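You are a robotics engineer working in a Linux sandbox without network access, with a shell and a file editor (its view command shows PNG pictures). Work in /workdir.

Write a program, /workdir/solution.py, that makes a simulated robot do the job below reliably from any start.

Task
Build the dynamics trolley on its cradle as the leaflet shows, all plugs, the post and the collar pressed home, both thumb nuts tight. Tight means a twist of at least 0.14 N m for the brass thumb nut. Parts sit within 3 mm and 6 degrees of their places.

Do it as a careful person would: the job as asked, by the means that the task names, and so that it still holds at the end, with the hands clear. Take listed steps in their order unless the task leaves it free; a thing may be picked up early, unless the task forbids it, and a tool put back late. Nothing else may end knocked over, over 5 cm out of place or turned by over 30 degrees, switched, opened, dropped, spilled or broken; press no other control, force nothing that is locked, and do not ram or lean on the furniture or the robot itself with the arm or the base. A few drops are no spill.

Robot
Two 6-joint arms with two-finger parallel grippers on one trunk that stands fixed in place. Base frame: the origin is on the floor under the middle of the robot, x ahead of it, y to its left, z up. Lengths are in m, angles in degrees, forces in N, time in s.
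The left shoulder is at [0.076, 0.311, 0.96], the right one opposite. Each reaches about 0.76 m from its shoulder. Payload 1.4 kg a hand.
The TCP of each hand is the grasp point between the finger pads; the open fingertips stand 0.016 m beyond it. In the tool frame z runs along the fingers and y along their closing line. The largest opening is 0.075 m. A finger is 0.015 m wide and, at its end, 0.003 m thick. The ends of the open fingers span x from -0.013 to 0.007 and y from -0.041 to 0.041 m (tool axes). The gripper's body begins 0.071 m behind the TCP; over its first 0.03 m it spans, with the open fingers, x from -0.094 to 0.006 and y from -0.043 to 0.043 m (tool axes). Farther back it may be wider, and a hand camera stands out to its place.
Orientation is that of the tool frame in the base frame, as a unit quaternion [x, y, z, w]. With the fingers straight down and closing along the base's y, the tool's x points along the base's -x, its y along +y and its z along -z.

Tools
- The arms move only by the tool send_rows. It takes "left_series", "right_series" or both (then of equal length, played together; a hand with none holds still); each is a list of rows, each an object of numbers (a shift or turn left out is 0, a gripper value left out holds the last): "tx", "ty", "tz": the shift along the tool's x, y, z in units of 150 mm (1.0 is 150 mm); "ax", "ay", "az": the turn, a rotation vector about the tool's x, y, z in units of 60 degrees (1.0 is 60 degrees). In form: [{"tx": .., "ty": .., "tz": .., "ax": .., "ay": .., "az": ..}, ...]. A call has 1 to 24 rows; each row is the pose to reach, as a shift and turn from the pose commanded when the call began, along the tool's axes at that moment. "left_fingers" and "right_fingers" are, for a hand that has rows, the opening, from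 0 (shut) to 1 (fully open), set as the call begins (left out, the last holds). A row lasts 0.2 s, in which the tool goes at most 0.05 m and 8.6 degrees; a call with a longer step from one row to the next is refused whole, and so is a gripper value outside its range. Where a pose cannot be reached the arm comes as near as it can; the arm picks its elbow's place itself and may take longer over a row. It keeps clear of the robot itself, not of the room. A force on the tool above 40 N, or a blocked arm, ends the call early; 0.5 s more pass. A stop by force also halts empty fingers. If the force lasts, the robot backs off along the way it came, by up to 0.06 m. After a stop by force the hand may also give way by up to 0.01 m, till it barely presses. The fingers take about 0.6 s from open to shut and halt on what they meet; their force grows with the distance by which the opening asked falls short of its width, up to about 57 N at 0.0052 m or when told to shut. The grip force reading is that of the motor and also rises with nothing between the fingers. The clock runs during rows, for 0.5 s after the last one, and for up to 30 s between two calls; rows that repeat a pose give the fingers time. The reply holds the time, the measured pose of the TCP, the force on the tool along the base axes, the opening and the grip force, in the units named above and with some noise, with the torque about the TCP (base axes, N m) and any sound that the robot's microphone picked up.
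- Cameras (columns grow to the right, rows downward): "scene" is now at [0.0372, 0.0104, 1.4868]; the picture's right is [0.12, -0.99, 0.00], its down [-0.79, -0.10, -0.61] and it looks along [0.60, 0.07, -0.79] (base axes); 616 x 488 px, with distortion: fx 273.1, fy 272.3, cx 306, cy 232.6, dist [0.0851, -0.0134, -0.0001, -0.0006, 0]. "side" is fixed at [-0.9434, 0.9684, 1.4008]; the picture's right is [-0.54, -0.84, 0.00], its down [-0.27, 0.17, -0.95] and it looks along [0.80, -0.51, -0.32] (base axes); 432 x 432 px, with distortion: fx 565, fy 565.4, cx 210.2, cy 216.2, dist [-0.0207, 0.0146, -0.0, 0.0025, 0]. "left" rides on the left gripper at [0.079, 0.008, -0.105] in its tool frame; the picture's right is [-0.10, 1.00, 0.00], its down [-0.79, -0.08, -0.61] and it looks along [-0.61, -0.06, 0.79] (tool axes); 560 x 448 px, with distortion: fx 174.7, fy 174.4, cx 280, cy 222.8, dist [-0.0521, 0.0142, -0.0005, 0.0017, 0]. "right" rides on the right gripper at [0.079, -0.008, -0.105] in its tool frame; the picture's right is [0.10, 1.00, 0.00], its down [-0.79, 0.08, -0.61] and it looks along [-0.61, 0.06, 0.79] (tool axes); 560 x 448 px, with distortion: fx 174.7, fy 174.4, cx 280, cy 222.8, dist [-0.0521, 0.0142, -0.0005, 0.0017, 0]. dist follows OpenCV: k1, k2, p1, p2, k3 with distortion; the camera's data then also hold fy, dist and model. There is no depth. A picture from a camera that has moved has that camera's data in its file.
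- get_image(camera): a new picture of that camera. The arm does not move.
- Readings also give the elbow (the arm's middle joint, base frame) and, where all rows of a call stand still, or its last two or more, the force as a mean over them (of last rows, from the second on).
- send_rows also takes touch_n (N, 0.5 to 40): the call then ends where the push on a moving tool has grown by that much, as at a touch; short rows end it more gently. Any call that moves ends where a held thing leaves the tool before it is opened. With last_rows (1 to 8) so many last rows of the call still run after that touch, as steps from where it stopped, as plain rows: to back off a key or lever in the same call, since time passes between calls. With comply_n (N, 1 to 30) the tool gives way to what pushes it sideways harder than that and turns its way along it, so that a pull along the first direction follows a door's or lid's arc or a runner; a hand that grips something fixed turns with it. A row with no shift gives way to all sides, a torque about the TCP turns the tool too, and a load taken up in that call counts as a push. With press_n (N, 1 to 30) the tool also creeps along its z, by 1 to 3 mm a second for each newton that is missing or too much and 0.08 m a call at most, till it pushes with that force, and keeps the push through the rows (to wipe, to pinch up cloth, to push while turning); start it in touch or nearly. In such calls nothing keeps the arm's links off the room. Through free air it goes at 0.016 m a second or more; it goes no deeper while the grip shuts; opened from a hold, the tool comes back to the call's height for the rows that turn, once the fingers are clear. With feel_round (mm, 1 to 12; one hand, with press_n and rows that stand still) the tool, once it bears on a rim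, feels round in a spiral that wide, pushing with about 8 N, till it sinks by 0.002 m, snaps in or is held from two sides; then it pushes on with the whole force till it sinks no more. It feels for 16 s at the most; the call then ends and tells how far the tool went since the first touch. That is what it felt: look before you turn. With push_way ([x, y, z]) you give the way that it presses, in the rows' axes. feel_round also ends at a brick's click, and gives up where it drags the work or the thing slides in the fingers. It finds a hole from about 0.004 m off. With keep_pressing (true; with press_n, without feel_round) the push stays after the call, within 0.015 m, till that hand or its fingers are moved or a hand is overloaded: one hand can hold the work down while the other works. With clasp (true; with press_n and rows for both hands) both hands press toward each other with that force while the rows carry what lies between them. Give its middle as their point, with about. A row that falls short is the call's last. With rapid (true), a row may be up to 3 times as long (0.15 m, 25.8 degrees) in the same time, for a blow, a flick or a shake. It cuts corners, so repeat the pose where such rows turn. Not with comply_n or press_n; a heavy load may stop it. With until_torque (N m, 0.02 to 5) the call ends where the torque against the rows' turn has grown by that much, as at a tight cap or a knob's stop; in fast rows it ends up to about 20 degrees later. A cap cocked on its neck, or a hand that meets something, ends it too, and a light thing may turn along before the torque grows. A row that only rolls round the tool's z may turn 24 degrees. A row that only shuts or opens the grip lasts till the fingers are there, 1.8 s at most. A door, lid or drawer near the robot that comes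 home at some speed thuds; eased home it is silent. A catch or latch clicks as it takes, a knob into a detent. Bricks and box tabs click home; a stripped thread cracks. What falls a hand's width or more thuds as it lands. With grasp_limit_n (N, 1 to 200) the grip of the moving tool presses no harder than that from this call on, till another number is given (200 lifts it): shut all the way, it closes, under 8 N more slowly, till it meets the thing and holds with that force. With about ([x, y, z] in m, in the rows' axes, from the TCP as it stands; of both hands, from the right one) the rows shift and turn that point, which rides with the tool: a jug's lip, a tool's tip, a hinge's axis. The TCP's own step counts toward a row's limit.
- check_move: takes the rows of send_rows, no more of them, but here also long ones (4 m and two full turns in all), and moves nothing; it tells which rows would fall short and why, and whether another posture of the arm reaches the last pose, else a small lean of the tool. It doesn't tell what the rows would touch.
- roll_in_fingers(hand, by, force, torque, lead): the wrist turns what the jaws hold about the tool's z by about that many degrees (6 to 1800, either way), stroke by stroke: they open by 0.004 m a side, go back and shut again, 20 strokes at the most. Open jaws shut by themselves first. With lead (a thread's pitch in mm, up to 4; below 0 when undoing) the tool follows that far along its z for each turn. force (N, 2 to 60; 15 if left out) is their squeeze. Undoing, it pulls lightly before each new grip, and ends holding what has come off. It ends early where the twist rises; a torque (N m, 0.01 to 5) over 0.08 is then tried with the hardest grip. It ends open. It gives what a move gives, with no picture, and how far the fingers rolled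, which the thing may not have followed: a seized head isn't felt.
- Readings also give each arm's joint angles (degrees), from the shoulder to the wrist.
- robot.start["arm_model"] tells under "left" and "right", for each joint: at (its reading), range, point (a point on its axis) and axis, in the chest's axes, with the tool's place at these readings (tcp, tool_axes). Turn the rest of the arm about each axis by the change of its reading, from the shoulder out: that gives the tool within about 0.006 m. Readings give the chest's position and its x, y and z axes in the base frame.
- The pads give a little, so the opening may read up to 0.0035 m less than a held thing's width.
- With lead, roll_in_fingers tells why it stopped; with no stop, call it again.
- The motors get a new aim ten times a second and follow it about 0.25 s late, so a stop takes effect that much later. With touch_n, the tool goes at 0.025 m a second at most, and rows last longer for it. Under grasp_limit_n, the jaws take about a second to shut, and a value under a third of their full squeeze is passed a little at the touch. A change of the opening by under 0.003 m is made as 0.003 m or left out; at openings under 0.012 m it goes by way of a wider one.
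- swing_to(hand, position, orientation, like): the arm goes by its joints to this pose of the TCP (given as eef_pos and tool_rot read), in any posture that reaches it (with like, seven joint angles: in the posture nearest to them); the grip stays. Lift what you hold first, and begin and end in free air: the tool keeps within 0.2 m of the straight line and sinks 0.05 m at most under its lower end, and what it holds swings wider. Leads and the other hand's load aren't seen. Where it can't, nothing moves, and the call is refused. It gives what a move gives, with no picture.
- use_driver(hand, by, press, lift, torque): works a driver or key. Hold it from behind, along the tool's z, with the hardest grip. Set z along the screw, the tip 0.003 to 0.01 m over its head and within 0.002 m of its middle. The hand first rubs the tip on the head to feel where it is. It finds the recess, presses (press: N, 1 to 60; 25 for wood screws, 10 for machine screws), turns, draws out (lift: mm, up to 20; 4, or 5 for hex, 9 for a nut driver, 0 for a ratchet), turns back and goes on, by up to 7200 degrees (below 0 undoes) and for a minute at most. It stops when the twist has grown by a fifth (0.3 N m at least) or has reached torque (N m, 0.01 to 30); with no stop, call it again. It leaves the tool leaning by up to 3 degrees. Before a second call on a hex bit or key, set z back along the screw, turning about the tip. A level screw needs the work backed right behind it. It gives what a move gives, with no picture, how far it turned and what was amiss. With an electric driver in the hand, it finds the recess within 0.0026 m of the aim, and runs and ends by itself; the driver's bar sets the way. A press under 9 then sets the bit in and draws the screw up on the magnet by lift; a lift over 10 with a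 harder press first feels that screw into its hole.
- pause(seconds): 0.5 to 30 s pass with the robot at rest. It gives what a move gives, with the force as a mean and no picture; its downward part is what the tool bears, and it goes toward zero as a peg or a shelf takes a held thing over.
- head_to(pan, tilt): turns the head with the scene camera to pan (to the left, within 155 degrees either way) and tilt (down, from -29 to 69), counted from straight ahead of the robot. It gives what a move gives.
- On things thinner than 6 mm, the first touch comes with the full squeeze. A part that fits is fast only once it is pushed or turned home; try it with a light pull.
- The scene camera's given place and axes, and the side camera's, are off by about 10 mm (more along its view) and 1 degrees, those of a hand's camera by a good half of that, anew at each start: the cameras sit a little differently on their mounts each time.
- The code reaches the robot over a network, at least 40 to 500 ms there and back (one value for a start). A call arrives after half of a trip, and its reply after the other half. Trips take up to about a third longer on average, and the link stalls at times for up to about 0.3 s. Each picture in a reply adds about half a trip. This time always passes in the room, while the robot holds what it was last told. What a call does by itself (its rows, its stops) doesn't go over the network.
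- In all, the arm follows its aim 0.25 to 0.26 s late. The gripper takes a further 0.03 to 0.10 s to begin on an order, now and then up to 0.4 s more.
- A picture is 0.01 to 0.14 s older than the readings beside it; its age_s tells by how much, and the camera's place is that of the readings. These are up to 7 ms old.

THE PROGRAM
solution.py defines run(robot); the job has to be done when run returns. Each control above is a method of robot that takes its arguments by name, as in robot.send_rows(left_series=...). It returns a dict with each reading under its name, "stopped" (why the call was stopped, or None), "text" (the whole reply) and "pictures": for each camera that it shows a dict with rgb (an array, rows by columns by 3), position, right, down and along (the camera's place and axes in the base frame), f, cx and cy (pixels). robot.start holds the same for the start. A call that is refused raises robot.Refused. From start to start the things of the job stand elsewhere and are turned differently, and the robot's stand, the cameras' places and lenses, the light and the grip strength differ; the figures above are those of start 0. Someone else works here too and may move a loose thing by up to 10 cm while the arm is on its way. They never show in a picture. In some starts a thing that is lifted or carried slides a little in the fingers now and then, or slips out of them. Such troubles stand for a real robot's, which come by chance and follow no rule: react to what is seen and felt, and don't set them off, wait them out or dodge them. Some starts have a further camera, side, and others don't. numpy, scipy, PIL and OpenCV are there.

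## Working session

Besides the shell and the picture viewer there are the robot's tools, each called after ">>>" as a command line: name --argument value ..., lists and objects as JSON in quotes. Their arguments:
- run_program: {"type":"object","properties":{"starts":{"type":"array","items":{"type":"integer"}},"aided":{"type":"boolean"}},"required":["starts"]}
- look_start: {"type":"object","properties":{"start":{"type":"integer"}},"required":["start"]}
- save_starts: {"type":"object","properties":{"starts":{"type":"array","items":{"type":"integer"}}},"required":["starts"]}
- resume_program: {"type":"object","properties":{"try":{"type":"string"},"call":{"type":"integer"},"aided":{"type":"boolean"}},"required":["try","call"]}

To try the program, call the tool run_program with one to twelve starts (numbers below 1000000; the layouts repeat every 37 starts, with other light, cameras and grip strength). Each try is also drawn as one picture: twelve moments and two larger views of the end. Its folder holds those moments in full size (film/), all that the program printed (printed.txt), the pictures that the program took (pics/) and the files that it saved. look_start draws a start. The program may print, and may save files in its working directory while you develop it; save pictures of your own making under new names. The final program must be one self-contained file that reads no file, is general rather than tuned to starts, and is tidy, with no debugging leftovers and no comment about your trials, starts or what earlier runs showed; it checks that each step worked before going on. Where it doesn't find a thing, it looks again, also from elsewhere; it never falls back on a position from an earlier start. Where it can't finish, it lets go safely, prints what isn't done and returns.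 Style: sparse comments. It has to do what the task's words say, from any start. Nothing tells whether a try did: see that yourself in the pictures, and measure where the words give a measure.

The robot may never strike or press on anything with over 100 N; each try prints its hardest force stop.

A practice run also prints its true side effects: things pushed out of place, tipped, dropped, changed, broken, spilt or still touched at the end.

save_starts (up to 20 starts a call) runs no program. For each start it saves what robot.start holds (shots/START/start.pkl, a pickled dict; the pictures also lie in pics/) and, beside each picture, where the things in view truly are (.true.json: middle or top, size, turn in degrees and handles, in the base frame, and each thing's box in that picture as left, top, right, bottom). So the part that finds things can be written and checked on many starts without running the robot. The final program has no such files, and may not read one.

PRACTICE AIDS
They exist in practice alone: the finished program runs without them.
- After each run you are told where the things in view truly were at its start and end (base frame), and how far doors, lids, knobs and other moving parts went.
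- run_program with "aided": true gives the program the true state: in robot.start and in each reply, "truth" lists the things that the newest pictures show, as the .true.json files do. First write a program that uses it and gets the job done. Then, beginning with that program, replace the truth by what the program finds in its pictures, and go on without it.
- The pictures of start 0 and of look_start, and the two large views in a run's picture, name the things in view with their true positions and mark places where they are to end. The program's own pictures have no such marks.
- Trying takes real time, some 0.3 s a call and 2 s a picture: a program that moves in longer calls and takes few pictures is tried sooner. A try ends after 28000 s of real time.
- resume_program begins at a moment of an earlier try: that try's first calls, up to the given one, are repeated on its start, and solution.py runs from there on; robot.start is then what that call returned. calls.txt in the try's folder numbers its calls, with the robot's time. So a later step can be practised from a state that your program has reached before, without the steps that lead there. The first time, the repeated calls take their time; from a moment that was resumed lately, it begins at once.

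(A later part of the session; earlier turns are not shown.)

```bash
cd /workdir && cat src/f_hand.py src/g_cell.py
```

```text
class Hand:
    """One arm. Its joints trail their aim by their friction, and they and its base truly stand off their readings."""

    STIFFNESS = np.array([66, 66, 66, 9.5, 9.5, 9.5]) * 1000
    DRIFT = np.radians([0.17, 0.17, 0.2, 0.4, 0.35, 0.3])
    SCATTER = np.radians([0.07, 0.08, 0.09, 0.07, 0.06, 0.06])

    def __init__(self, belief, name, start):
        self.belief, self.name, self.side = belief, name, 1 if name == 'left' else -1
        self.chain = Chain(start['arm_model'][name], np.array(start['chest position']))
        self.parent, self.local = None, np.zeros(15)
        self.slot = belief.enrol(self, np.r_[np.radians([0.6, 0.8, 0.8, 3.5, 3.5, 3.5]), self.DRIFT, 3.5, 3.5, 3.5])
        # The readings are about right at the fingertips in a middle posture, whatever the joints' errors.
        middle = at(380, 300 * self.side, 830) @ turn(EY, 180)
        self.shifts = np.c_[-self.chain.jacobian(self.chain.solve(middle), middle[:3, 3])[:3], np.zeros((3, 6)), np.eye(3)]
        self.q = np.radians(start[name + '_joint angles'])[self.chain.used]
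        self.read(start)
        self.picture = Picture(start['pictures'][name])
        self.mount = inv(self.chain.pose(self.q)) @ self.picture.stated
        self.camera = Body(belief, name, None, self, self.mount, spread((3.5, 3.5, 7), 0.5))
        self.aim, self.synced, self.asked = self.q, False, self.opening
        self.drag, self.bias = np.radians([0.28, 0.25, 0.15, 0.42, 0.45, 0.5]), np.zeros(6)
        self.stiction = np.radians([0, 0.35, 0.25, 0.15, 0.1, 0.2])
        self.held, self.width, self._cache = None, 0, (None, None)
        self.home = self.chain.solve(at(290, 450 * self.side, 980) @ turn(EY, 180))

    @property
    def error(self):
        return self.local[:6] + self.local[6:12]

    @property
    def base(self):
        return at(*self.shifts @ self.local)

    @property
    def pose(self):
        key = np.r_[self.q, self.local]
        if not np.array_equal(key, self._cache[0]):
            self._cache = key, self.pose_at(self.q)
        return self._cache[1]

    @property
    def shape(self):
        return hand_shape(self.name, round(self.opening * 4) / 4)

    def nudge(self, change):
        self.local = self.local + change

    def twists(self):
        out = np.zeros((6, len(self.belief.cover)))
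        out[:, self.slot] = np.c_[np.tile(self.jacobian(np.zeros(3)), 2), np.zeros((6, 3))] + np.eye(6, 3) @ self.shifts
        return out

    def jacobian(self, point):
        return self.chain.jacobian(self.q + self.error, point - self.base[:3, 3])

    def joints(self, T):
        return self.chain.solve(inv(self.base) @ T) - self.error

    def pose_at(self, q):
        return self.base @ self.chain.pose(q + self.error)

    def room(self, T):
        q = self.chain.solve(inv(self.base) @ T)
        return np.minimum(self.chain.room(q - self.error), np.nan_to_num(np.degrees(q[..., 2]) - 22, nan=-99.0))

    def read(self, reply):
        """Takes a reply's readings; the tool's pose and the elbow refine the rounded joint angles."""
        def value(key):
            return np.array(reply[f'{self.name}_{key}'])

        q = np.radians(value('joint angles'))[self.chain.used]
        T, points, axes = self.chain.frames(q)
        J = self.chain.jacobian(q, T[:3, 3])
        elbow = np.cross(axes, points[2] - points).T * (np.arange(6) < 2)
        gap = np.r_[np.zeros(6), (value('eef_pos') * 1000 - T[:3, 3]) / 0.08, (value('elbow') * 1000 - points[2]) / 0.15,
                    rotvec(Rotation.from_quat(value('tool_rot')).as_matrix() @ T[:3, :3].T) / 9e-4]
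        A = np.vstack([np.eye(6) / 6e-4, J[:3] / 0.08, elbow / 0.15, J[3:] / 9e-4])
        self.moved_to(q + np.linalg.lstsq(A, gap, rcond=None)[0])
        self.opening, self.force = float(value('opening')) * 1000, value('ft_force')

    def moved_to(self, q):
        """Part of the arm's error changes with its posture, and is forgotten as it moves."""
        keep = np.exp(-np.degrees(np.abs(q - self.q).max()) / 25)
        own, cover = self.slot.start + np.arange(6, 12), self.belief.cover
        cover[own] *= keep
        cover[:, own] *= keep
        cover[own, own] += (1 - keep ** 2) * self.DRIFT ** 2
        self.q, self.local = q, self.local * np.repeat([1, keep, 1], (6, 6, 3))

    def friction(self, q):
        """How far each joint trails its aim; that grows with the weight it bears."""
        T, points, axes = self.chain.frames(q)
        middles = np.array([points[1:3].mean(0), points[2:4].mean(0), points[4], apply(T, (-30, 0, -100))])
        torques = (np.cross(middles - points[:, None], EZ) * axes[:, None]).sum(2)
        borne = np.arange(4) >= np.array([0, 0, 1, 2, 3, 3])[:, None]
        return self.drag + 0.11 * np.abs(torques * borne @ (9.8, 11.8, 7.8, 8.8)) / self.STIFFNESS

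    def lead(self, path):
        """Aims that draw the joints along a path against their friction."""
        aims, last = [], self.q
        pull = np.clip((self.aim - self.bias - self.q) / self.friction(self.q), -1, 1)
        for q in path:
            pull = np.clip(pull + (q - last) / np.radians(0.08), -1, 1)
            aims.append(q + self.bias + pull * self.friction(q))
            last = q
        return aims

    def spheres(self, q):
        """Middles of balls of radius 42 that cover the arm's links."""
        points = apply(self.base, self.chain.frames(q + self.error)[1])
        return np.vstack([np.linspace(points[j], points[j + 1], n) for j, n in ((1, 7), (2, 7), (3, 3))])
TABLE = 740.0


class Trouble(Exception):
    """A step did not work as meant."""


class Cell:
    """The robot and what it knows of the table: looking, clearances and moves."""

    def __init__(self, robot):
        self.robot, self.belief = robot, Belief()
        self.hands = [Hand(self.belief, name, robot.start) for name in HANDS]
        self.table = Body(self.belief, 'table', Shape(box((170, 1200), 1100, (-30, 0), GREY, drawn=False)), None,
                          at(z=TABLE), spread((0, 0, 1.5), 0))
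        walls = [box((-500, 2500), 2500, (-10, 0), (80, 80, 82)), box((1300, 1310), 2500, (0, 2500), (190, 186, 182))]
        walls += [box((-500, 1300), (s * 2000, s * 2010), (0, 2500), (170, 165, 160)) for s in BOTH]
        trunk = box((-400, 150), 420, (600, 885), (70, 68, 70))
        self.room = Body(self.belief, 'room', Shape(trunk, *walls), None, np.eye(4), np.zeros(6))
        self.head = Body(self.belief, 'scene', None, None, np.eye(4), np.zeros(6))
        self.things = []

    def other(self, hand):
        return self.hands[hand is self.hands[0]]

    def bodies(self):
        return self.hands + self.things + [self.table, self.room]

    def take_picture(self, hand):
        name = hand.name if hand else 'scene'
        picture = Picture(self.robot.get_image(camera=name)['pictures'][name])
        if hand:
            hand.moved_to(hand.chain.solve(picture.stated @ inv(hand.mount)))
            hand.picture = picture
        return picture

    def look(self, hand, *wanted):
        """Takes a picture with a hand's camera; returns how well each wanted body shows in it."""
        picture = self.take_picture(hand)
        if not hand.held and hand.opening > 20:
            self.belief.fit(picture, hand.camera, self.bodies(), [hand])
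        return self.belief.see(picture, hand.camera, self.bodies(), wanted)

    def gaps(self, tools, points, limit, ignore=(), only=None):
        """For each tool pose, the least distance of points in its frame to the things around."""
        world = apply(tools, points)
        best = np.full(world.shape[:-2], float(limit))
        low, high = world.reshape(-1, 3).min(0), world.reshape(-1, 3).max(0)
        for body in self.things + [self.table, self.room] if only is None else only:
            if body not in ignore and body.parent not in self.hands:
                T = body.pose
                corners = apply(T, body.shape.corners)
                if (corners.min(0) - limit < high).all() and (corners.max(0) + limit > low).all():
                    best = np.minimum(best, body.shape.distance(apply(inv(T), world), limit).min(-1))
        return best

    def load_points(self, hand):
        points = hand_points(hand.name, hand.opening)
        return np.vstack([points, apply(hand.held.local, hand.held.shape.skin(5))]) if hand.held else points

    def arms_gap(self, hand, q, other_q, limit, links_only=False):
        """The least distance between the two arms, with what they hold."""
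        other = self.other(hand)
        mine, theirs = hand.spheres(q), other.spheres(other_q)
        T, U = hand.pose_at(q), other.pose_at(other_q)
        best = min(limit, norm(mine[:, None] - theirs).min() - 84)
        for arm, tool, balls in ((hand, T, theirs), (other, U, mine)):
            best = min(best, arm.shape.distance(apply(inv(tool), balls), limit + 42).min() - 42)
        if not links_only and norm(T[:3, 3] - U[:3, 3]) < 480:
            points = apply(inv(U) @ T, self.load_points(hand))
            best = min(best, other.shape.distance(points, limit).min())
            if other.held:
                best = min(best, other.held.shape.distance(apply(inv(other.held.local), points), limit).min())
        return best

    def clearance(self, hand, path, limit):
        return self.gaps(np.array([hand.pose_at(q) for q in path]), self.load_points(hand), limit)

    def is_free(self, hand, path):
        """Whether a path keeps well clear of everything, or draws clear of what is close at its ends."""
        other = self.other(hand).q
        tips = np.array([apply(hand.pose_at(q), [(0, 0, 30), (90, 0, -110), (-90, 0, -80)]) for q in path])
        run = np.r_[0, np.cumsum(norm(np.diff(tips, axis=0)).max(1) + 1e-6)]

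        def keeps(gap, limit, spacing):
            along = np.linspace(0, run[-1], int(run[-1] / spacing) + 2)
            gaps = gap(np.array([np.interp(along, run, joint) for joint in path.T]).T)
            ends = np.minimum(gaps[0] + 0.25 * np.maximum(along - 25, 0), gaps[-1] + 0.25 * np.maximum(along[::-1] - 25, 0))
            return (gaps >= np.minimum(ends, limit) - 1.5).all()

        return (hand.chain.room(path[1:]).min() > -4
                and all(keeps(lambda qs: self.clearance(hand, qs, 22), 22, spacing) for spacing in (40, 9))
                and keeps(lambda qs: np.array([self.arms_gap(hand, q, other, 32) for q in qs]), 32, 22))

    def call(self, control, **arguments):
        reply = control(**arguments)
        for hand in self.hands:
            hand.read(reply)
        return reply

    def send(self, hand, aims, opening=None, **options):
        """Plays joint aims as rows."""
        scale = np.repeat([150, np.pi / 3], 3)
        if opening is not None:
            hand.asked = float(np.clip(opening, 0, 75))
            options[hand.name + '_fingers'] = hand.asked / 75
        rows, last = [], hand.aim
        for aim in aims:
            d = unstep(inv(hand.chain.pose(last)) @ hand.chain.pose(aim))
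            count = int(max(norm(d[:3]) / 42, np.degrees(norm(d[3:])) / 7.8)) + 1
            rows += list(np.linspace(last, aim, count + 1)[1:])
            last = aim
        for first in range(0, len(rows), 24):
            back, part = inv(hand.chain.pose(hand.aim)), rows[first:first + 24]
            series = [dict(zip(('tx', 'ty', 'tz', 'ax', 'ay', 'az'), (unstep(back @ hand.chain.pose(q)) / scale).tolist()))
                      for q in part]
            reply = self.call(self.robot.send_rows, **{hand.name + '_series': series}, **options)
            hand.aim = part[-1]
            if reply['stopped']:
                hand.aim, hand.synced = hand.q + hand.bias, False
                raise Trouble(f'the {hand.name} arm stopped: {reply["stopped"]}')
        return reply

    def follow(self, hand, path, rest=1, free=True, **options):
        """Draws the joints along a path; in free air their friction is learnt from where they end."""
        before = hand.q
        aims = hand.lead(path)
        self.send(hand, aims + aims[-1:] * rest, **options)
        if free and hand.synced and np.degrees(np.abs(path[-1] - hand.q)).max() > 2.5:
            raise Trouble(f'the {hand.name} arm is held up')
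        pull = (hand.aim - hand.bias - path[-1]) / hand.friction(path[-1])
        moved = (np.abs(pull) > 0.99) & (np.abs(hand.q - before) > np.radians(0.1))
        miss = np.clip(path[-1] - hand.q, -0.008, 0.008) * moved * free
        hand.drag = np.clip(hand.drag + 0.15 * miss * pull, 0.001, 0.02)
        hand.bias = hand.bias + 0.2 * miss

    def line(self, hand, T, pace=12.0, start=None):
        """Joint angles along a straight move of the tool."""
        start = hand.pose if start is None else start
        count = int(max(norm(T[:3, 3] - start[:3, 3]), 3 * angle(start, T)) / pace) + 1
        tools = np.array([blend(start, T, (k + 1) / count) for k in range(count)])
        if hand.room(tools).min() < -3:
            raise Trouble(f'the {hand.name} arm cannot reach')
        return list(hand.joints(tools))

    def slide(self, hand, T, pace=12.0, **options):
        self.follow(hand, self.line(hand, T, pace), **options)

    def route(self, hand, goal, detours=27):
        """A free path of the joints to the goal, or None."""
        def raised(q, height):
            for lift in (height, height / 2, 0):
                T = at(z=lift) @ hand.pose_at(q)
                if lift == 0 or hand.room(T) > 0:
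                    return hand.joints(T)

        def backed(q):
            T = hand.pose_at(q) @ at(z=-70)
            return hand.joints(T) if hand.room(T) > 0 else q

        tops = [[raised(hand.q, h), raised(goal, h)] for h in (60, 140)] + [[backed(hand.q), backed(goal)]]
        ways = [[]] + tops + [[a, hand.home, b] for a, b in tops]
        ways += [[tops[k % 3][0], (hand.q + goal + hand.home) / 3 + self.belief.random.normal(0, 0.3, 6), tops[k // 3 % 3][1]]
                 for k in range(detours)]
        for way in ways:
            path = [hand.q]
            for q in way + [goal]:
                A, B = hand.pose_at(path[-1]), hand.pose_at(q)
                size = max(norm(A[:3, 3] - B[:3, 3]) / 28, angle(A, B) / 6, np.degrees(np.abs(q - path[-1]).max()) / 6)
                path += list(np.linspace(path[-1], q, int(size) + 2)[1:])
            if self.is_free(hand, np.array(path)):
                return path[1:]
        return None

    def travel(self, hand, goal, opening=None):
        """Goes to a pose or to joint angles through free air, with the other arm out of the way if need be."""
        goal = hand.joints(goal) if goal.ndim == 2 else goal
        if hand.chain.room(goal) < -4:
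            raise Trouble(f'the {hand.name} arm cannot reach')
        other = self.other(hand)
        path = self.route(hand, goal) if self.arms_gap(hand, goal, other.q, 10) > 5 else None
        if path is None and np.abs(other.q - other.home).max() > 0.1:
            away = self.route(other, other.home)
            if away:
                self.follow(other, away)
            path = self.route(hand, goal)
        if path is None:
            raise Trouble(f'the {hand.name} arm has no free way')
        self.follow(hand, path, opening=opening)
        if not hand.synced and min(self.clearance(hand, [hand.q], 25)[0], self.arms_gap(hand, hand.q, other.q, 25)) >= 20:
            self.swing(hand, goal)

    def swing(self, hand, q):
        """An absolute move, after which the commanded pose is known again."""
        T = hand.chain.pose(q)
        self.call(self.robot.swing_to, hand=hand.name, position=(T[:3, 3] / 1000).tolist(),
                  orientation=Rotation.from_matrix(T[:3, :3]).as_quat().tolist())
        hand.aim, hand.synced, hand.bias = q, True, np.zeros(6)

    def settle(self, hand, T, point, slack, tries=7):
        """Creeps to the pose till a point that rides with the tool is within slack; returns the miss in slacks.

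        Its miss is counted after the shoulder alone has brought it to the right height."""
        local = apply(inv(T), point)
        for left in range(tries, -1, -1):
            now = hand.pose
            J = hand.jacobian(apply(now, local))
            weights = np.eye(6)
            weights[:2, 2] = -J[:2, 1] / J[2, 1]
            weights /= slack[:, None]
            miss = weights @ np.r_[point - apply(now, local), rotvec(T[:3, :3] @ now[:3, :3].T)]
            size = max(norm(miss[:2]), np.abs(miss[2:]).max())
            if size < 1 or not left:
                return size
            # Each joint that moves may stick or jump, so as few as possible do.
            options = []
            for use in itertools.product((False, True), repeat=6):
                A = weights @ J * use
                change = np.linalg.solve(A.T @ A + np.eye(6) * 300, A.T @ miss)
                if any(use):
                    scatter = np.hypot(hand.SCATTER, 0.25 * change)
                    options.append((((miss - A @ change) ** 2).sum() + ((A * scatter) ** 2).sum(), change))
            self.jog(hand, min(options, key=lambda option: option[0])[1])

    def jog(self, hand, change):
        """Moves joints by a little. Small steps are made as short pulses, which do not overshoot."""
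        way, size, before = np.sign(change), np.abs(change), hand.q
        rest = hand.q + hand.bias
        pulsed = (size < np.radians(0.45)) & (np.arange(6) > 0)
        first = rest + way * (hand.friction(hand.q) + np.where(pulsed, hand.stiction + 1.6 * size, size))
        then = np.where(pulsed, rest + change, first)
        self.send(hand, [np.where(way != 0, aim, hand.aim) for aim in (first, then)])
        short = np.clip(size - (hand.q - before) * way, -0.004, 0.004) * np.abs(way)
        hand.stiction = np.clip(hand.stiction + 0.8 * short * pulsed, -0.003, 0.012)
        hand.drag = np.clip(hand.drag + 0.4 * short * ~pulsed * (short < 0.7 * size), 0.001, 0.02)

    def push(self, hand, force, torque=np.zeros(3), point=None, rows=2, **options):
        """Leans on what the hand touches, with a force at a point."""
        J = hand.jacobian(hand.pose[:3, 3] if point is None else point)
        load = J.T @ np.r_[force, torque] / hand.STIFFNESS
        goal = hand.q + hand.bias + load + np.sign(load) * np.minimum(np.abs(load), hand.friction(hand.q))
        count = int(np.degrees(np.abs(goal - hand.aim).max()) / 4) + 1
        return self.send(hand, list(np.linspace(hand.aim, goal, count + 1)[1:]) + [goal] * (rows - 1), **options)
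```

```bash
cd /workdir && cat src/h_find.py src/i_plan.py
```

```text
class Finder(Cell):
    """Finds the cradle, the boards and the parts."""

    HEAD_POSES = ((0, 52), (20, 48), (-20, 48), (0, 62))

    def __init__(self, robot):
        super().__init__(robot)
        self.kinds, self.parts, self.boards = make_kinds(), [], []
        self.cradle = self.add('cradle', cradle_shape(), self.table, np.eye(4))
        self.chassis = self.add('chassis', chassis_shape(), self.cradle, np.eye(4), (0.6, 0.6, 0.2), (0.1, 0.1, 0.5))
        for extras, places in BOARDS:
            board = self.add('board', Shape(BOARD, *extras), self.table, np.eye(4))
            self.boards.append(board)
            for name, place in places:
                kind = self.kinds[name]
                part = self.add(name, kind.shape, board, place, (0.6, 0.6, 0.3), (0.4, 0.4, 0.5))
                part.kind, part.seated = kind, False
                self.parts.append(part)

    def add(self, name, shape, parent, local, shift=0, degrees=0):
        body = Body(self.belief, name, shape, parent, local, np.zeros(6))
        body.loosen(spread(shift, degrees))
        body.found = True
        self.things.append(body)
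        return body

    def family(self, body):
        return [body] + [member for child in self.things if child.parent is body for member in self.family(child)]

    def park(self):
        for hand in self.hands:
            if np.abs(hand.q - hand.home).max() > 0.1:
                self.travel(hand, hand.home)

    def overview(self, pan, tilt):
        self.call(self.robot.head_to, pan=pan, tilt=tilt)
        picture = self.take_picture(None)
        self.head.put(None, picture.stated, np.zeros(6))
        self.head.loosen(spread((8, 8, 15), 1.0), picture.stated)
        return picture

    def top_view(self, picture, camera, height):
        """Points in a level plane over the table, and their tones as under a neutral light."""
        grid = np.stack(np.meshgrid(np.arange(170, 900, 3.0), np.arange(-800, 800, 3.0), TABLE + height, indexing='ij'), -1)[:, :, 0]
        local = apply(inv(camera.pose), grid)
        uv = picture.project(local)
        tones, seen = lookup(picture.tones(0.7), uv), picture.inside(uv) & (local[..., 2] > 0)
        middle = seen & (np.abs(grid[..., 0] - 520) < 220) & (np.abs(grid[..., 1]) < 650)
        tones = tones - np.median(tones[middle], 0) + tone(np.array(GREY))
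        return grid, np.where(seen[..., None], tones, 9)

    @staticmethod
    def spots(grid, likeness, size, count):
        """The middles of the best patches of about that size."""
        score = cv2.GaussianBlur(likeness.astype(np.float32), (0, 0), size / 10)
        for _ in range(count):
            k = np.unravel_index(score.argmax(), score.shape)
            if score[k] > 0.08:
                yield grid[k]
            score[norm(grid - grid[k]) < size] = 0

    def guess(self, picture, camera, body, poses, reach, blur):
        """Tries the body at each pose with level shifts within reach; returns the best scores and shifted poses."""
        bodies, scores, shifted = self.bodies(), np.zeros(len(poses)), list(poses)
        wanted = [bodies.index(b) for b in self.family(body)]
        for n, pose in enumerate(poses):
            body.local = inv(body.parent.pose) @ pose
            outline = Outline(picture, camera.pose, [(b.shape, b.pose) for b in bodies], wanted, 2.0)
            if len(outline.uv) >= 10:
                pick = self.belief.random.permutation(len(outline.uv))[:160]
                slope = outline.slope[pick, :, :2]
                line = np.linspace(-reach, reach, min(int(reach * np.median(norm(slope)) / blur) * 2 + 3, 31))
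                shifts = np.array(list(itertools.product(line, line)))
                uv = outline.uv[pick] + np.einsum('nij,kj->kni', slope, shifts)
                score = (outline.match(uv, blur, 1.2 * blur + 0.5, pick) - 0.15).sum(1) / np.sqrt(len(pick))
                scores[n], shifted[n] = score.max(), at(*shifts[score.argmax()]) @ pose
        body.local = inv(body.parent.pose) @ shifted[scores.argmax()]
        return scores, shifted

    def viewpoints(self, hand, point, distance, aside=-0.3):
        """Tool poses from which the hand's camera sees the point clear of the fingers, the sight lines, and their lengths."""
        heading = np.degrees(np.arctan2(*(point - hand.chain.points[0])[1::-1]))
        yaws = np.array([at(*point) @ turn(EZ, heading + a) for a in range(-100, 101, 20)])
        pitches = np.array([turn(EY, 180 - a) for a in range(-15, 106, 15)])
        rolls = np.array([turn(EZ, a) for a in range(-120, 121, 30)])
        backs = np.array([at(*-hand.mount[:3, 3] - k * distance * unit(np.array([aside, 0, 1]))) for k in (1, 1.2, 1.45, 1.75, 2.1)])
        tools = (yaws[:, None, None, None] @ pitches[:, None, None] @ rolls[:, None] @ backs).reshape(-1, 4, 4)
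        tools = tools[hand.room(tools) > 8]
        if len(tools):
            tools = tools[self.gaps(tools, hand_points(hand.name, hand.opening, False), 25) >= 25]
        sights = point - (tools @ hand.mount)[:, :3, 3]
        return tools, unit(sights), norm(sights)

    def view(self, hand, point, distance, choice=0):
        """Takes the camera to a viewpoint; each choice looks from another side."""
        tools, sights, lengths = self.viewpoints(hand, point, distance)
        costs = 50 * (lengths / distance + sights[:, 2]) + 0.15 * np.degrees(np.abs(hand.joints(tools) - hand.home)[:, 3:]).sum(1)
        for _ in range(choice if len(tools) else 0):
            costs += 100 * (sights @ sights[costs.argmin()] > 0.83)
        for T in tools[np.argsort(costs)]:
            if self.gaps(T, self.load_points(hand), 20) >= 20:
                self.travel(hand, T)
                return True
        return False

    def nearest_hands(self, point):
        return sorted(self.hands, key=lambda hand: norm(hand.chain.points[0] - point))

    def on_table(self):
        return [b for root in [self.cradle] + self.boards + self.parts if root.parent is self.table and root.found for b in self.family(root)]

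    def find_fixtures(self):
        fixtures = [(self.cradle, BLUE, 45, 150)] + [(board, WOOD, 22, 260) for board in self.boards]
        for pan, tilt in self.HEAD_POSES:
            picture = self.overview(pan, tilt)
            for body, *_ in fixtures:
                body.local = at(z=-2000)
            for body, colour, height, size in fixtures:
                grid, tones = self.top_view(picture, self.head, height)
                spots = self.spots(grid, likeness(tones, colour), size, 3)
                poses = [at(x, y, TABLE) @ turn(EZ, yaw) for x, y, _ in spots for yaw in range(-138, -40, 6)]
                self.guess(picture, self.head, body, poses, 36, 1.6)
                body.put(self.table, body.local, spread((25, 25, 0.2), (0.05, 0.05, 4)))
            scores = self.belief.see(picture, self.head, self.bodies(), self.on_table())
            if all(scores.get(body, 0) > 0.45 for body, *_ in fixtures):
                return scores
        raise Trouble('the cradle and the boards were not found')

    def survey(self):
        for hand in self.hands:
            if hand.q[0] * hand.side < -0.2 or hand.pose[2, 3] < 900:
                self.travel(hand, hand.home)
            self.swing(hand, hand.home)
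        seen = self.find_fixtures()
        for hand, board in zip(self.hands, sorted(self.boards, key=lambda b: -b.pose[1, 3])):
            for fixture in (board, self.cradle):
                for choice in range(3):
                    self.view(hand, apply(fixture.pose, fixture.shape.centre), 270, choice)
                    scores = self.look(hand, *self.family(fixture))
                    if scores.get(fixture, 0) > 0.45:
                        seen.update((body, max(score, seen.get(body, 0))) for body, score in scores.items())
                        break
                else:
                    raise Trouble(f'the {hand.name} camera does not show the {fixture.name}')
            self.travel(hand, hand.home)
        for part in self.parts:
            if seen.get(part, 0) < 0.25:
                self.lose(part)
        return seen

    def lose(self, part):
        part.put(self.table, at(z=-2000), np.zeros(6))
        part.found = False

    def strange(self, picture, camera, colour):
        """Where on the table a small patch of a colour shows that nothing known explains."""
        grid, tones = self.top_view(picture, camera, 18)
        eye = camera.pose[:3, 3]
        colours = cast(eye, unit(grid - eye).reshape(-1, 3), [(b.shape, b.pose) for b in self.bodies()])[2].reshape(grid.shape)
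        known = tone(cv2.GaussianBlur(np.abs(colours).astype(np.float32), (0, 0), 1))
        way = tone(np.array(colour)) - known
        share = np.clip(((tones - known) * way).sum(-1) / ((way ** 2).sum(-1) + 0.03), 0, 1.3)
        like = np.minimum(share, 1) * np.exp(-0.5 * (norm(tones - known - share[..., None] * way) / 0.2) ** 2)
        like = (like * (colours[..., 0] >= 0)).astype(np.float32)
        return grid, np.maximum(like - cv2.medianBlur((like * 255).astype(np.uint8), 25) / 255, 0)

    def inspect(self, part, spot):
        """Looks at a spot from two sides to see if and how the part lies there."""
        hand = self.nearest_hands(spot)[0]
        heights = spot[2] + 60 - np.arange(0, 80.0)
        column = np.c_[np.tile(spot[:2], (80, 1)), heights][:, None]
        floor = heights[np.argmax(self.gaps(np.eye(4), column, 1, only=[self.table, self.cradle] + self.boards) < 0.5)]
        poses = [at(*spot[:2], floor) @ turn(EZ, yaw) @ rest for rest in resting_poses(part.kind) for yaw in range(0, 360, 10)]
        total = 0
        for choice in range(2):
            self.lose(part)
            if not self.view(hand, np.r_[spot[:2], floor + 10], 170, choice):
                return False
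            self.look(hand, *self.on_table())
            scores, poses = self.guess(hand.picture, hand.camera, part, poses, 5 if choice else 22, 1.0 if choice else 1.6)
            order = np.argsort(-(total + scores))[:40]
            total, poses = (total + scores)[order], [poses[k] for k in order]
        part.put(self.table, inv(self.table.pose) @ poses[0], spread((2, 2, 0.6), (1.5, 1.5, 5)))
        part.found = self.belief.see(hand.picture, hand.camera, self.bodies(), [part]).get(part, 0) > 0.45
        if not part.found:
            self.lose(part)
        return part.found

    def search(self, part):
        self.lose(part)
        tried = []
        for pan, tilt in self.HEAD_POSES:
            self.park()
            picture = self.overview(pan, tilt)
            self.belief.see(picture, self.head, self.bodies(), self.on_table())
            for spot in self.spots(*self.strange(picture, self.head, part.kind.colour), 30, 3):
                if all(norm(spot - other) > 15 for other in tried):
                    tried.append(spot)
                    if self.inspect(part, spot):
                        return
        raise Trouble(f'the {part.name} was not found')


def resting_poses(kind):
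    """The ways in which a part can lie on a level surface, with its middle over the origin."""
    hard = [s for s in kind.shape.solids if s.hard]
    middle = np.average([s.corners.mean(0) for s in hard], 0, [s.hull.volume for s in hard])
    planes = Solid(np.vstack([s.corners for s in hard]), None).planes
    heights = -(planes[:, :3] @ middle + planes[:, 3])
    poses, downs = [], []
    for k in np.argsort(heights):
        down = planes[k, :3]
        stable = (planes[:, :3] @ (middle + heights[k] * down) + planes[:, 3]).max() < 0.01
        if stable and all((kind.same[:, :3, :3] @ other @ down).max() < 0.97 for other in downs):
            downs.append(down)
            T = np.eye(4)
            side = unit(np.cross(down, (0.36, 0.48, 0.8)))
            T[:3, :3] = side, np.cross(side, down), -down
            poses.append(at(z=heights[k]) @ T @ at(*-middle))
    return poses
Grip = collections.namedtuple('Grip', 'hand pose width')
PAD = np.array([(x, 0, z) for x in np.arange(-9.7, 5.6) for z in np.arange(-9.5, 16) if x > -4.5 - (16 - z)])
PLAY = 7.0


def make_grips(kind):
    """Tool poses in the part's frame with their widths, costs that grow as the hold gets poorer, and a thinned choice."""
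    grips = []
    for frame, half, axes in kind.holds:
        for k, degrees, flip in itertools.product(map('xyz'.index, axes), range(0, 360, 10), BOTH):
            closing = flip * np.eye(3)[k]
            ahead = turn(np.eye(3)[k], degrees)[:3, :3] @ np.eye(3)[k - 1]
            facing = np.eye(4)
            facing[:3, :3] = np.c_[np.cross(closing, ahead), closing, ahead]
            reach = np.abs(ahead) @ half
            depths = np.arange(min(reach + 2.5, 13), max(3 - reach, -13), -0.5)
            points = hand_points('left', 2 * half[k] + 4)
            points = points[(points[:, 2] > -25) | (np.arange(len(points)) % 5 == 0)]
            for aside in (1, -2, -5, 4) if len(depths) else ():
                tools = facing @ np.array([at(aside, 0, depth - 16) for depth in depths])
                deepest = bisect.bisect(tools, False, key=lambda T: kind.shape.distance(apply(frame @ T, points), 3).min() > 1.2)
                for n, T in enumerate(tools[deepest::5 if reach < 9 else 7]):
                    pad = apply(T, PAD)
                    pad = pad[(np.abs(pad) <= np.maximum(half, 2.5)).all(1)]
                    if len(pad) >= 17 and kind.shape.distance(apply(frame @ T, points), 3).min() > 1.2:
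                        lever = np.cross(apply(frame, pad.mean(0)) - kind.shape.centre, frame[:3, k])
                        cost = 70 / len(pad) + 0.025 * norm(lever * (1, 1, 1 if kind.flips else 0.3)) + 0.05 * abs(aside - 1)
                        grips.append((frame @ T, 2 * half[k], cost, degrees % 30 == 0 and aside == 1 and n % 2 == 0))
    return tuple(map(np.array, zip(*grips)))


class Stand:
    """How well a hand, with each of some grips, gets at a part in a given pose."""

    def __init__(self, cell, hand, part, pose, grips, widths, lift, strain):
        self.cell, self.hand, self.part, self.widths = cell, hand, part, widths
        self.lifts = np.array([at(z=z) for z in np.arange(0, lift + 8, 8.0)])
        self.tools = pose @ part.kind.same @ grips[:, None]
        room = np.minimum(hand.room(self.tools), hand.room(self.lifts[-1] @ self.tools))
        lean = np.degrees(np.arccos(np.clip(-self.tools[..., 2, 2], -1, 1)))
        self.costs = np.where((room > 3) & (lean < 82), strain * (lean / 40) ** 2 + 0.12 * np.maximum(16 - room, 0), np.inf)
        i, s = np.nonzero(self.costs < np.inf)
        if len(i):
            gaps = cell.gaps(self.tools[i, s], hand_points(hand.name, widths[i] + PLAY, False), 5, [part])
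            self.costs[i, s] += np.where(gaps > 1, 0.1 * (5 - gaps), np.inf)
            self.costs += 0.01 * np.nan_to_num(np.abs(np.degrees(hand.chain.solve(self.tools)[..., 5]))) / 3
        self.checked = np.zeros(self.costs.shape, bool)

    def best(self, i):
        """The cost and the tool's pose for one grip, after a close check of the clearance."""
        while True:
            s = self.costs[i].argmin()
            if self.checked[i, s] or self.costs[i, s] == np.inf:
                return self.costs[i, s], self.tools[i, s]
            points = hand_points(self.hand.name, self.widths[i] + PLAY)
            gap = self.cell.gaps(self.lifts @ self.tools[i, s], points, 5, [self.part]).min()
            self.costs[i, s] += 0.1 * (5 - gap) ** 2 if gap > 1 else np.inf
            self.checked[i, s] = True

    def choice(self, extra, count):
        """The best grips here, no two alike."""
        found = []
        for i in np.argsort(self.costs.min(1) + extra):
            if len(found) >= count or self.costs[i].min() == np.inf:
                break
            unlike = np.abs(self.tools[found, 0, :3] - self.tools[i, 0, :3]) * (25, 25, 25, 1)
            if (unlike.max((1, 2)) > 5.5).all() and self.best(i)[0] < np.inf:
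                found.append(i)
        return found


class Planner(Finder):
    """Chooses the grips that bring a part to its seat, from hand to hand if need be."""

    HANDOVER = 3.0

    def plan(self, part, seat, holding=None):
        """Returns a cost and the grips in turn; holding is the grip in which the part already is."""
        kind = part.kind
        kind.grips = kind.grips or make_grips(kind)
        poses, widths, costs, plain = kind.grips
        if holding:
            poses, widths = np.r_[poses, [holding.pose]], np.r_[widths, holding.width]
            costs, plain = np.r_[costs, 0], np.r_[plain, False]
        strain = 1.5 if kind.pressed else 1.0
        seats = {h: Stand(self, h, part, seat, poses, widths, kind.travel + 10, strain) for h in self.hands}
        queue, order, starts, best = [], itertools.count(), {}, (np.inf, None)
        if holding:
            best = seats[holding.hand].best(len(poses) - 1)[0], [holding]
            starts[holding.hand] = [(0.0, len(poses) - 1, holding)]
        for hand in () if holding else self.hands:
            pick = Stand(self, hand, part, part.pose, poses, widths, 24, 0.5)

            def start(i):
                cost, tool = pick.best(i)
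                return cost + costs[i], i, Grip(hand, inv(part.pose) @ tool, widths[i])

            floor = pick.costs.min(1) + seats[hand].costs.min(1) + costs
            for i in np.argsort(floor):
                if floor[i] < best[0] and start(i)[0] + seats[hand].best(i)[0] < best[0]:
                    best = start(i)[0] + seats[hand].best(i)[0], [start(i)[2]]
            if best[0] > self.HANDOVER + 2:
                starts[hand] = [start(i) for i in pick.choice(costs, 70)]
        if best[0] < self.HANDOVER + 2:
            return best
        ends = {h: seats[h].choice(costs, 70) for h in self.hands}
        least = {h: min([seats[h].best(i)[0] + costs[i] for i in ends[h]], default=np.inf) for h in self.hands}
        rest = {h: self.HANDOVER + min(least[self.other(h)], least[h] + self.HANDOVER + 0.4) for h in self.hands}
        for hand, options in starts.items():
            for cost, i, grip in options:
                heapq.heappush(queue, (cost + rest[hand], next(order), cost, i, [grip], False))
        middle = np.flatnonzero(plain & (costs < 1.6))
        same = kind.same[::2] if kind.round else kind.same
        done = set()
        while queue and queue[0][0] < best[0] and len(done) < 150:
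            _, _, cost, i, chain, last = heapq.heappop(queue)
            grip = chain[-1]
            if not last and (grip.hand, i) in done:
                continue
            if len(chain) > 1 and (self.hands_gap(*chain[-2:]) < 2.5 or self.meeting(part, *chain[-2:]) is None):
                continue
            if last:
                return cost, chain
            done.add((grip.hand, i))
            taker = self.other(grip.hand)
            others = np.union1d(middle if len(chain) < 3 else [], ends[taker]).astype(int)
            tools = same @ poses[others, None]
            gaps = self.rough_gaps(grip, taker, tools, widths[others])
            for n, j in enumerate(others):
                for s in np.argsort(-gaps[n])[:3]:
                    if gaps[n, s] > 2.5:
                        total = cost + self.HANDOVER + costs[j] + 0.15 * (8 - gaps[n, s])
                        longer = chain + [Grip(taker, tools[n, s], widths[j])]
                        if j in ends[taker]:
                            whole = total + seats[taker].best(j)[0]
                            heapq.heappush(queue, (whole, next(order), whole, j, longer, True))
                        if len(chain) < 3:
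                            heapq.heappush(queue, (total + rest[taker], next(order), total, j, longer, False))
        return best

    @staticmethod
    def rough_gaps(grip, taker, tools, widths):
        """Distances between a hand that grips and the other hand at many poses."""
        gaps = np.full(tools.shape[:2], -1.0)
        n, s = np.nonzero(tools[..., :3, 2] @ grip.pose[:3, 2] < 0.6)
        shape = hand_shape(grip.hand.name, round(grip.width + PLAY / 2))
        for fine, stride in ((False, 1), (True, 7)):
            if len(n):
                points = hand_points(taker.name, widths[n] + PLAY / 2, fine)[:, ::stride]
                gaps[n, s] = shape.distance(apply(inv(grip.pose) @ tools[n, s], points), 8).min(1)
                n, s = n[gaps[n, s] > 2.5], s[gaps[n, s] > 2.5]
        return gaps

    @staticmethod
    def hands_gap(first, second):
        """The least distance between two hands on one part, as either opens and backs away."""
        backing, least = np.array([at(z=-z) for z in (0, 10, 22, 40)]), 8
        for one, two in ((first, second), (second, first)):
            points = apply(inv(one.pose) @ two.pose @ backing, hand_points(two.hand.name, two.width + PLAY))
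            least = min(least, hand_shape(one.hand.name, round(one.width)).distance(points, 8).min())
            if least < 2.5:
                break
        return least

    def meeting(self, part, giver, taker):
        """A pose of the part over the free table at which both hands hold it at ease, or None."""
        random = np.random.default_rng(1)
        poses = np.tile(np.eye(4), (2500, 1, 1))
        poses[:, :3, :3] = Rotation.random(len(poses), random).as_matrix()
        poses[:, :3, 3] = random.uniform((-170, -60, 130), (-100, 60, 260), (len(poses), 3)) + self.cradle.pose[:3, 3] * (1, 0.5, 1)
        room = np.minimum(giver.hand.room(poses @ giver.pose), taker.hand.room(poses @ taker.pose))
        good = np.flatnonzero(room > 10)
        poses, room = poses[good], room[good]
        for grip in (giver, taker) if len(good) else ():
            room = np.minimum(room, grip.hand.room(poses @ grip.pose @ at(z=-45)))
        for k in np.argsort(0.05 * poses[:, 2, 3] - np.minimum(room, 28))[:25]:
            tools = [poses[k] @ grip.pose for grip in (giver, taker)]
            free = min(self.gaps(T, hand_points(grip.hand.name, 75), 25, [part]) for T, grip in zip(tools, (giver, taker)))
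            joints = giver.hand.joints(tools[0]), taker.hand.joints(tools[1])
            if room[k] > 10 and free >= 25 and self.arms_gap(giver.hand, *joints, 30, links_only=True) >= 20:
                return poses[k]
        return None
```

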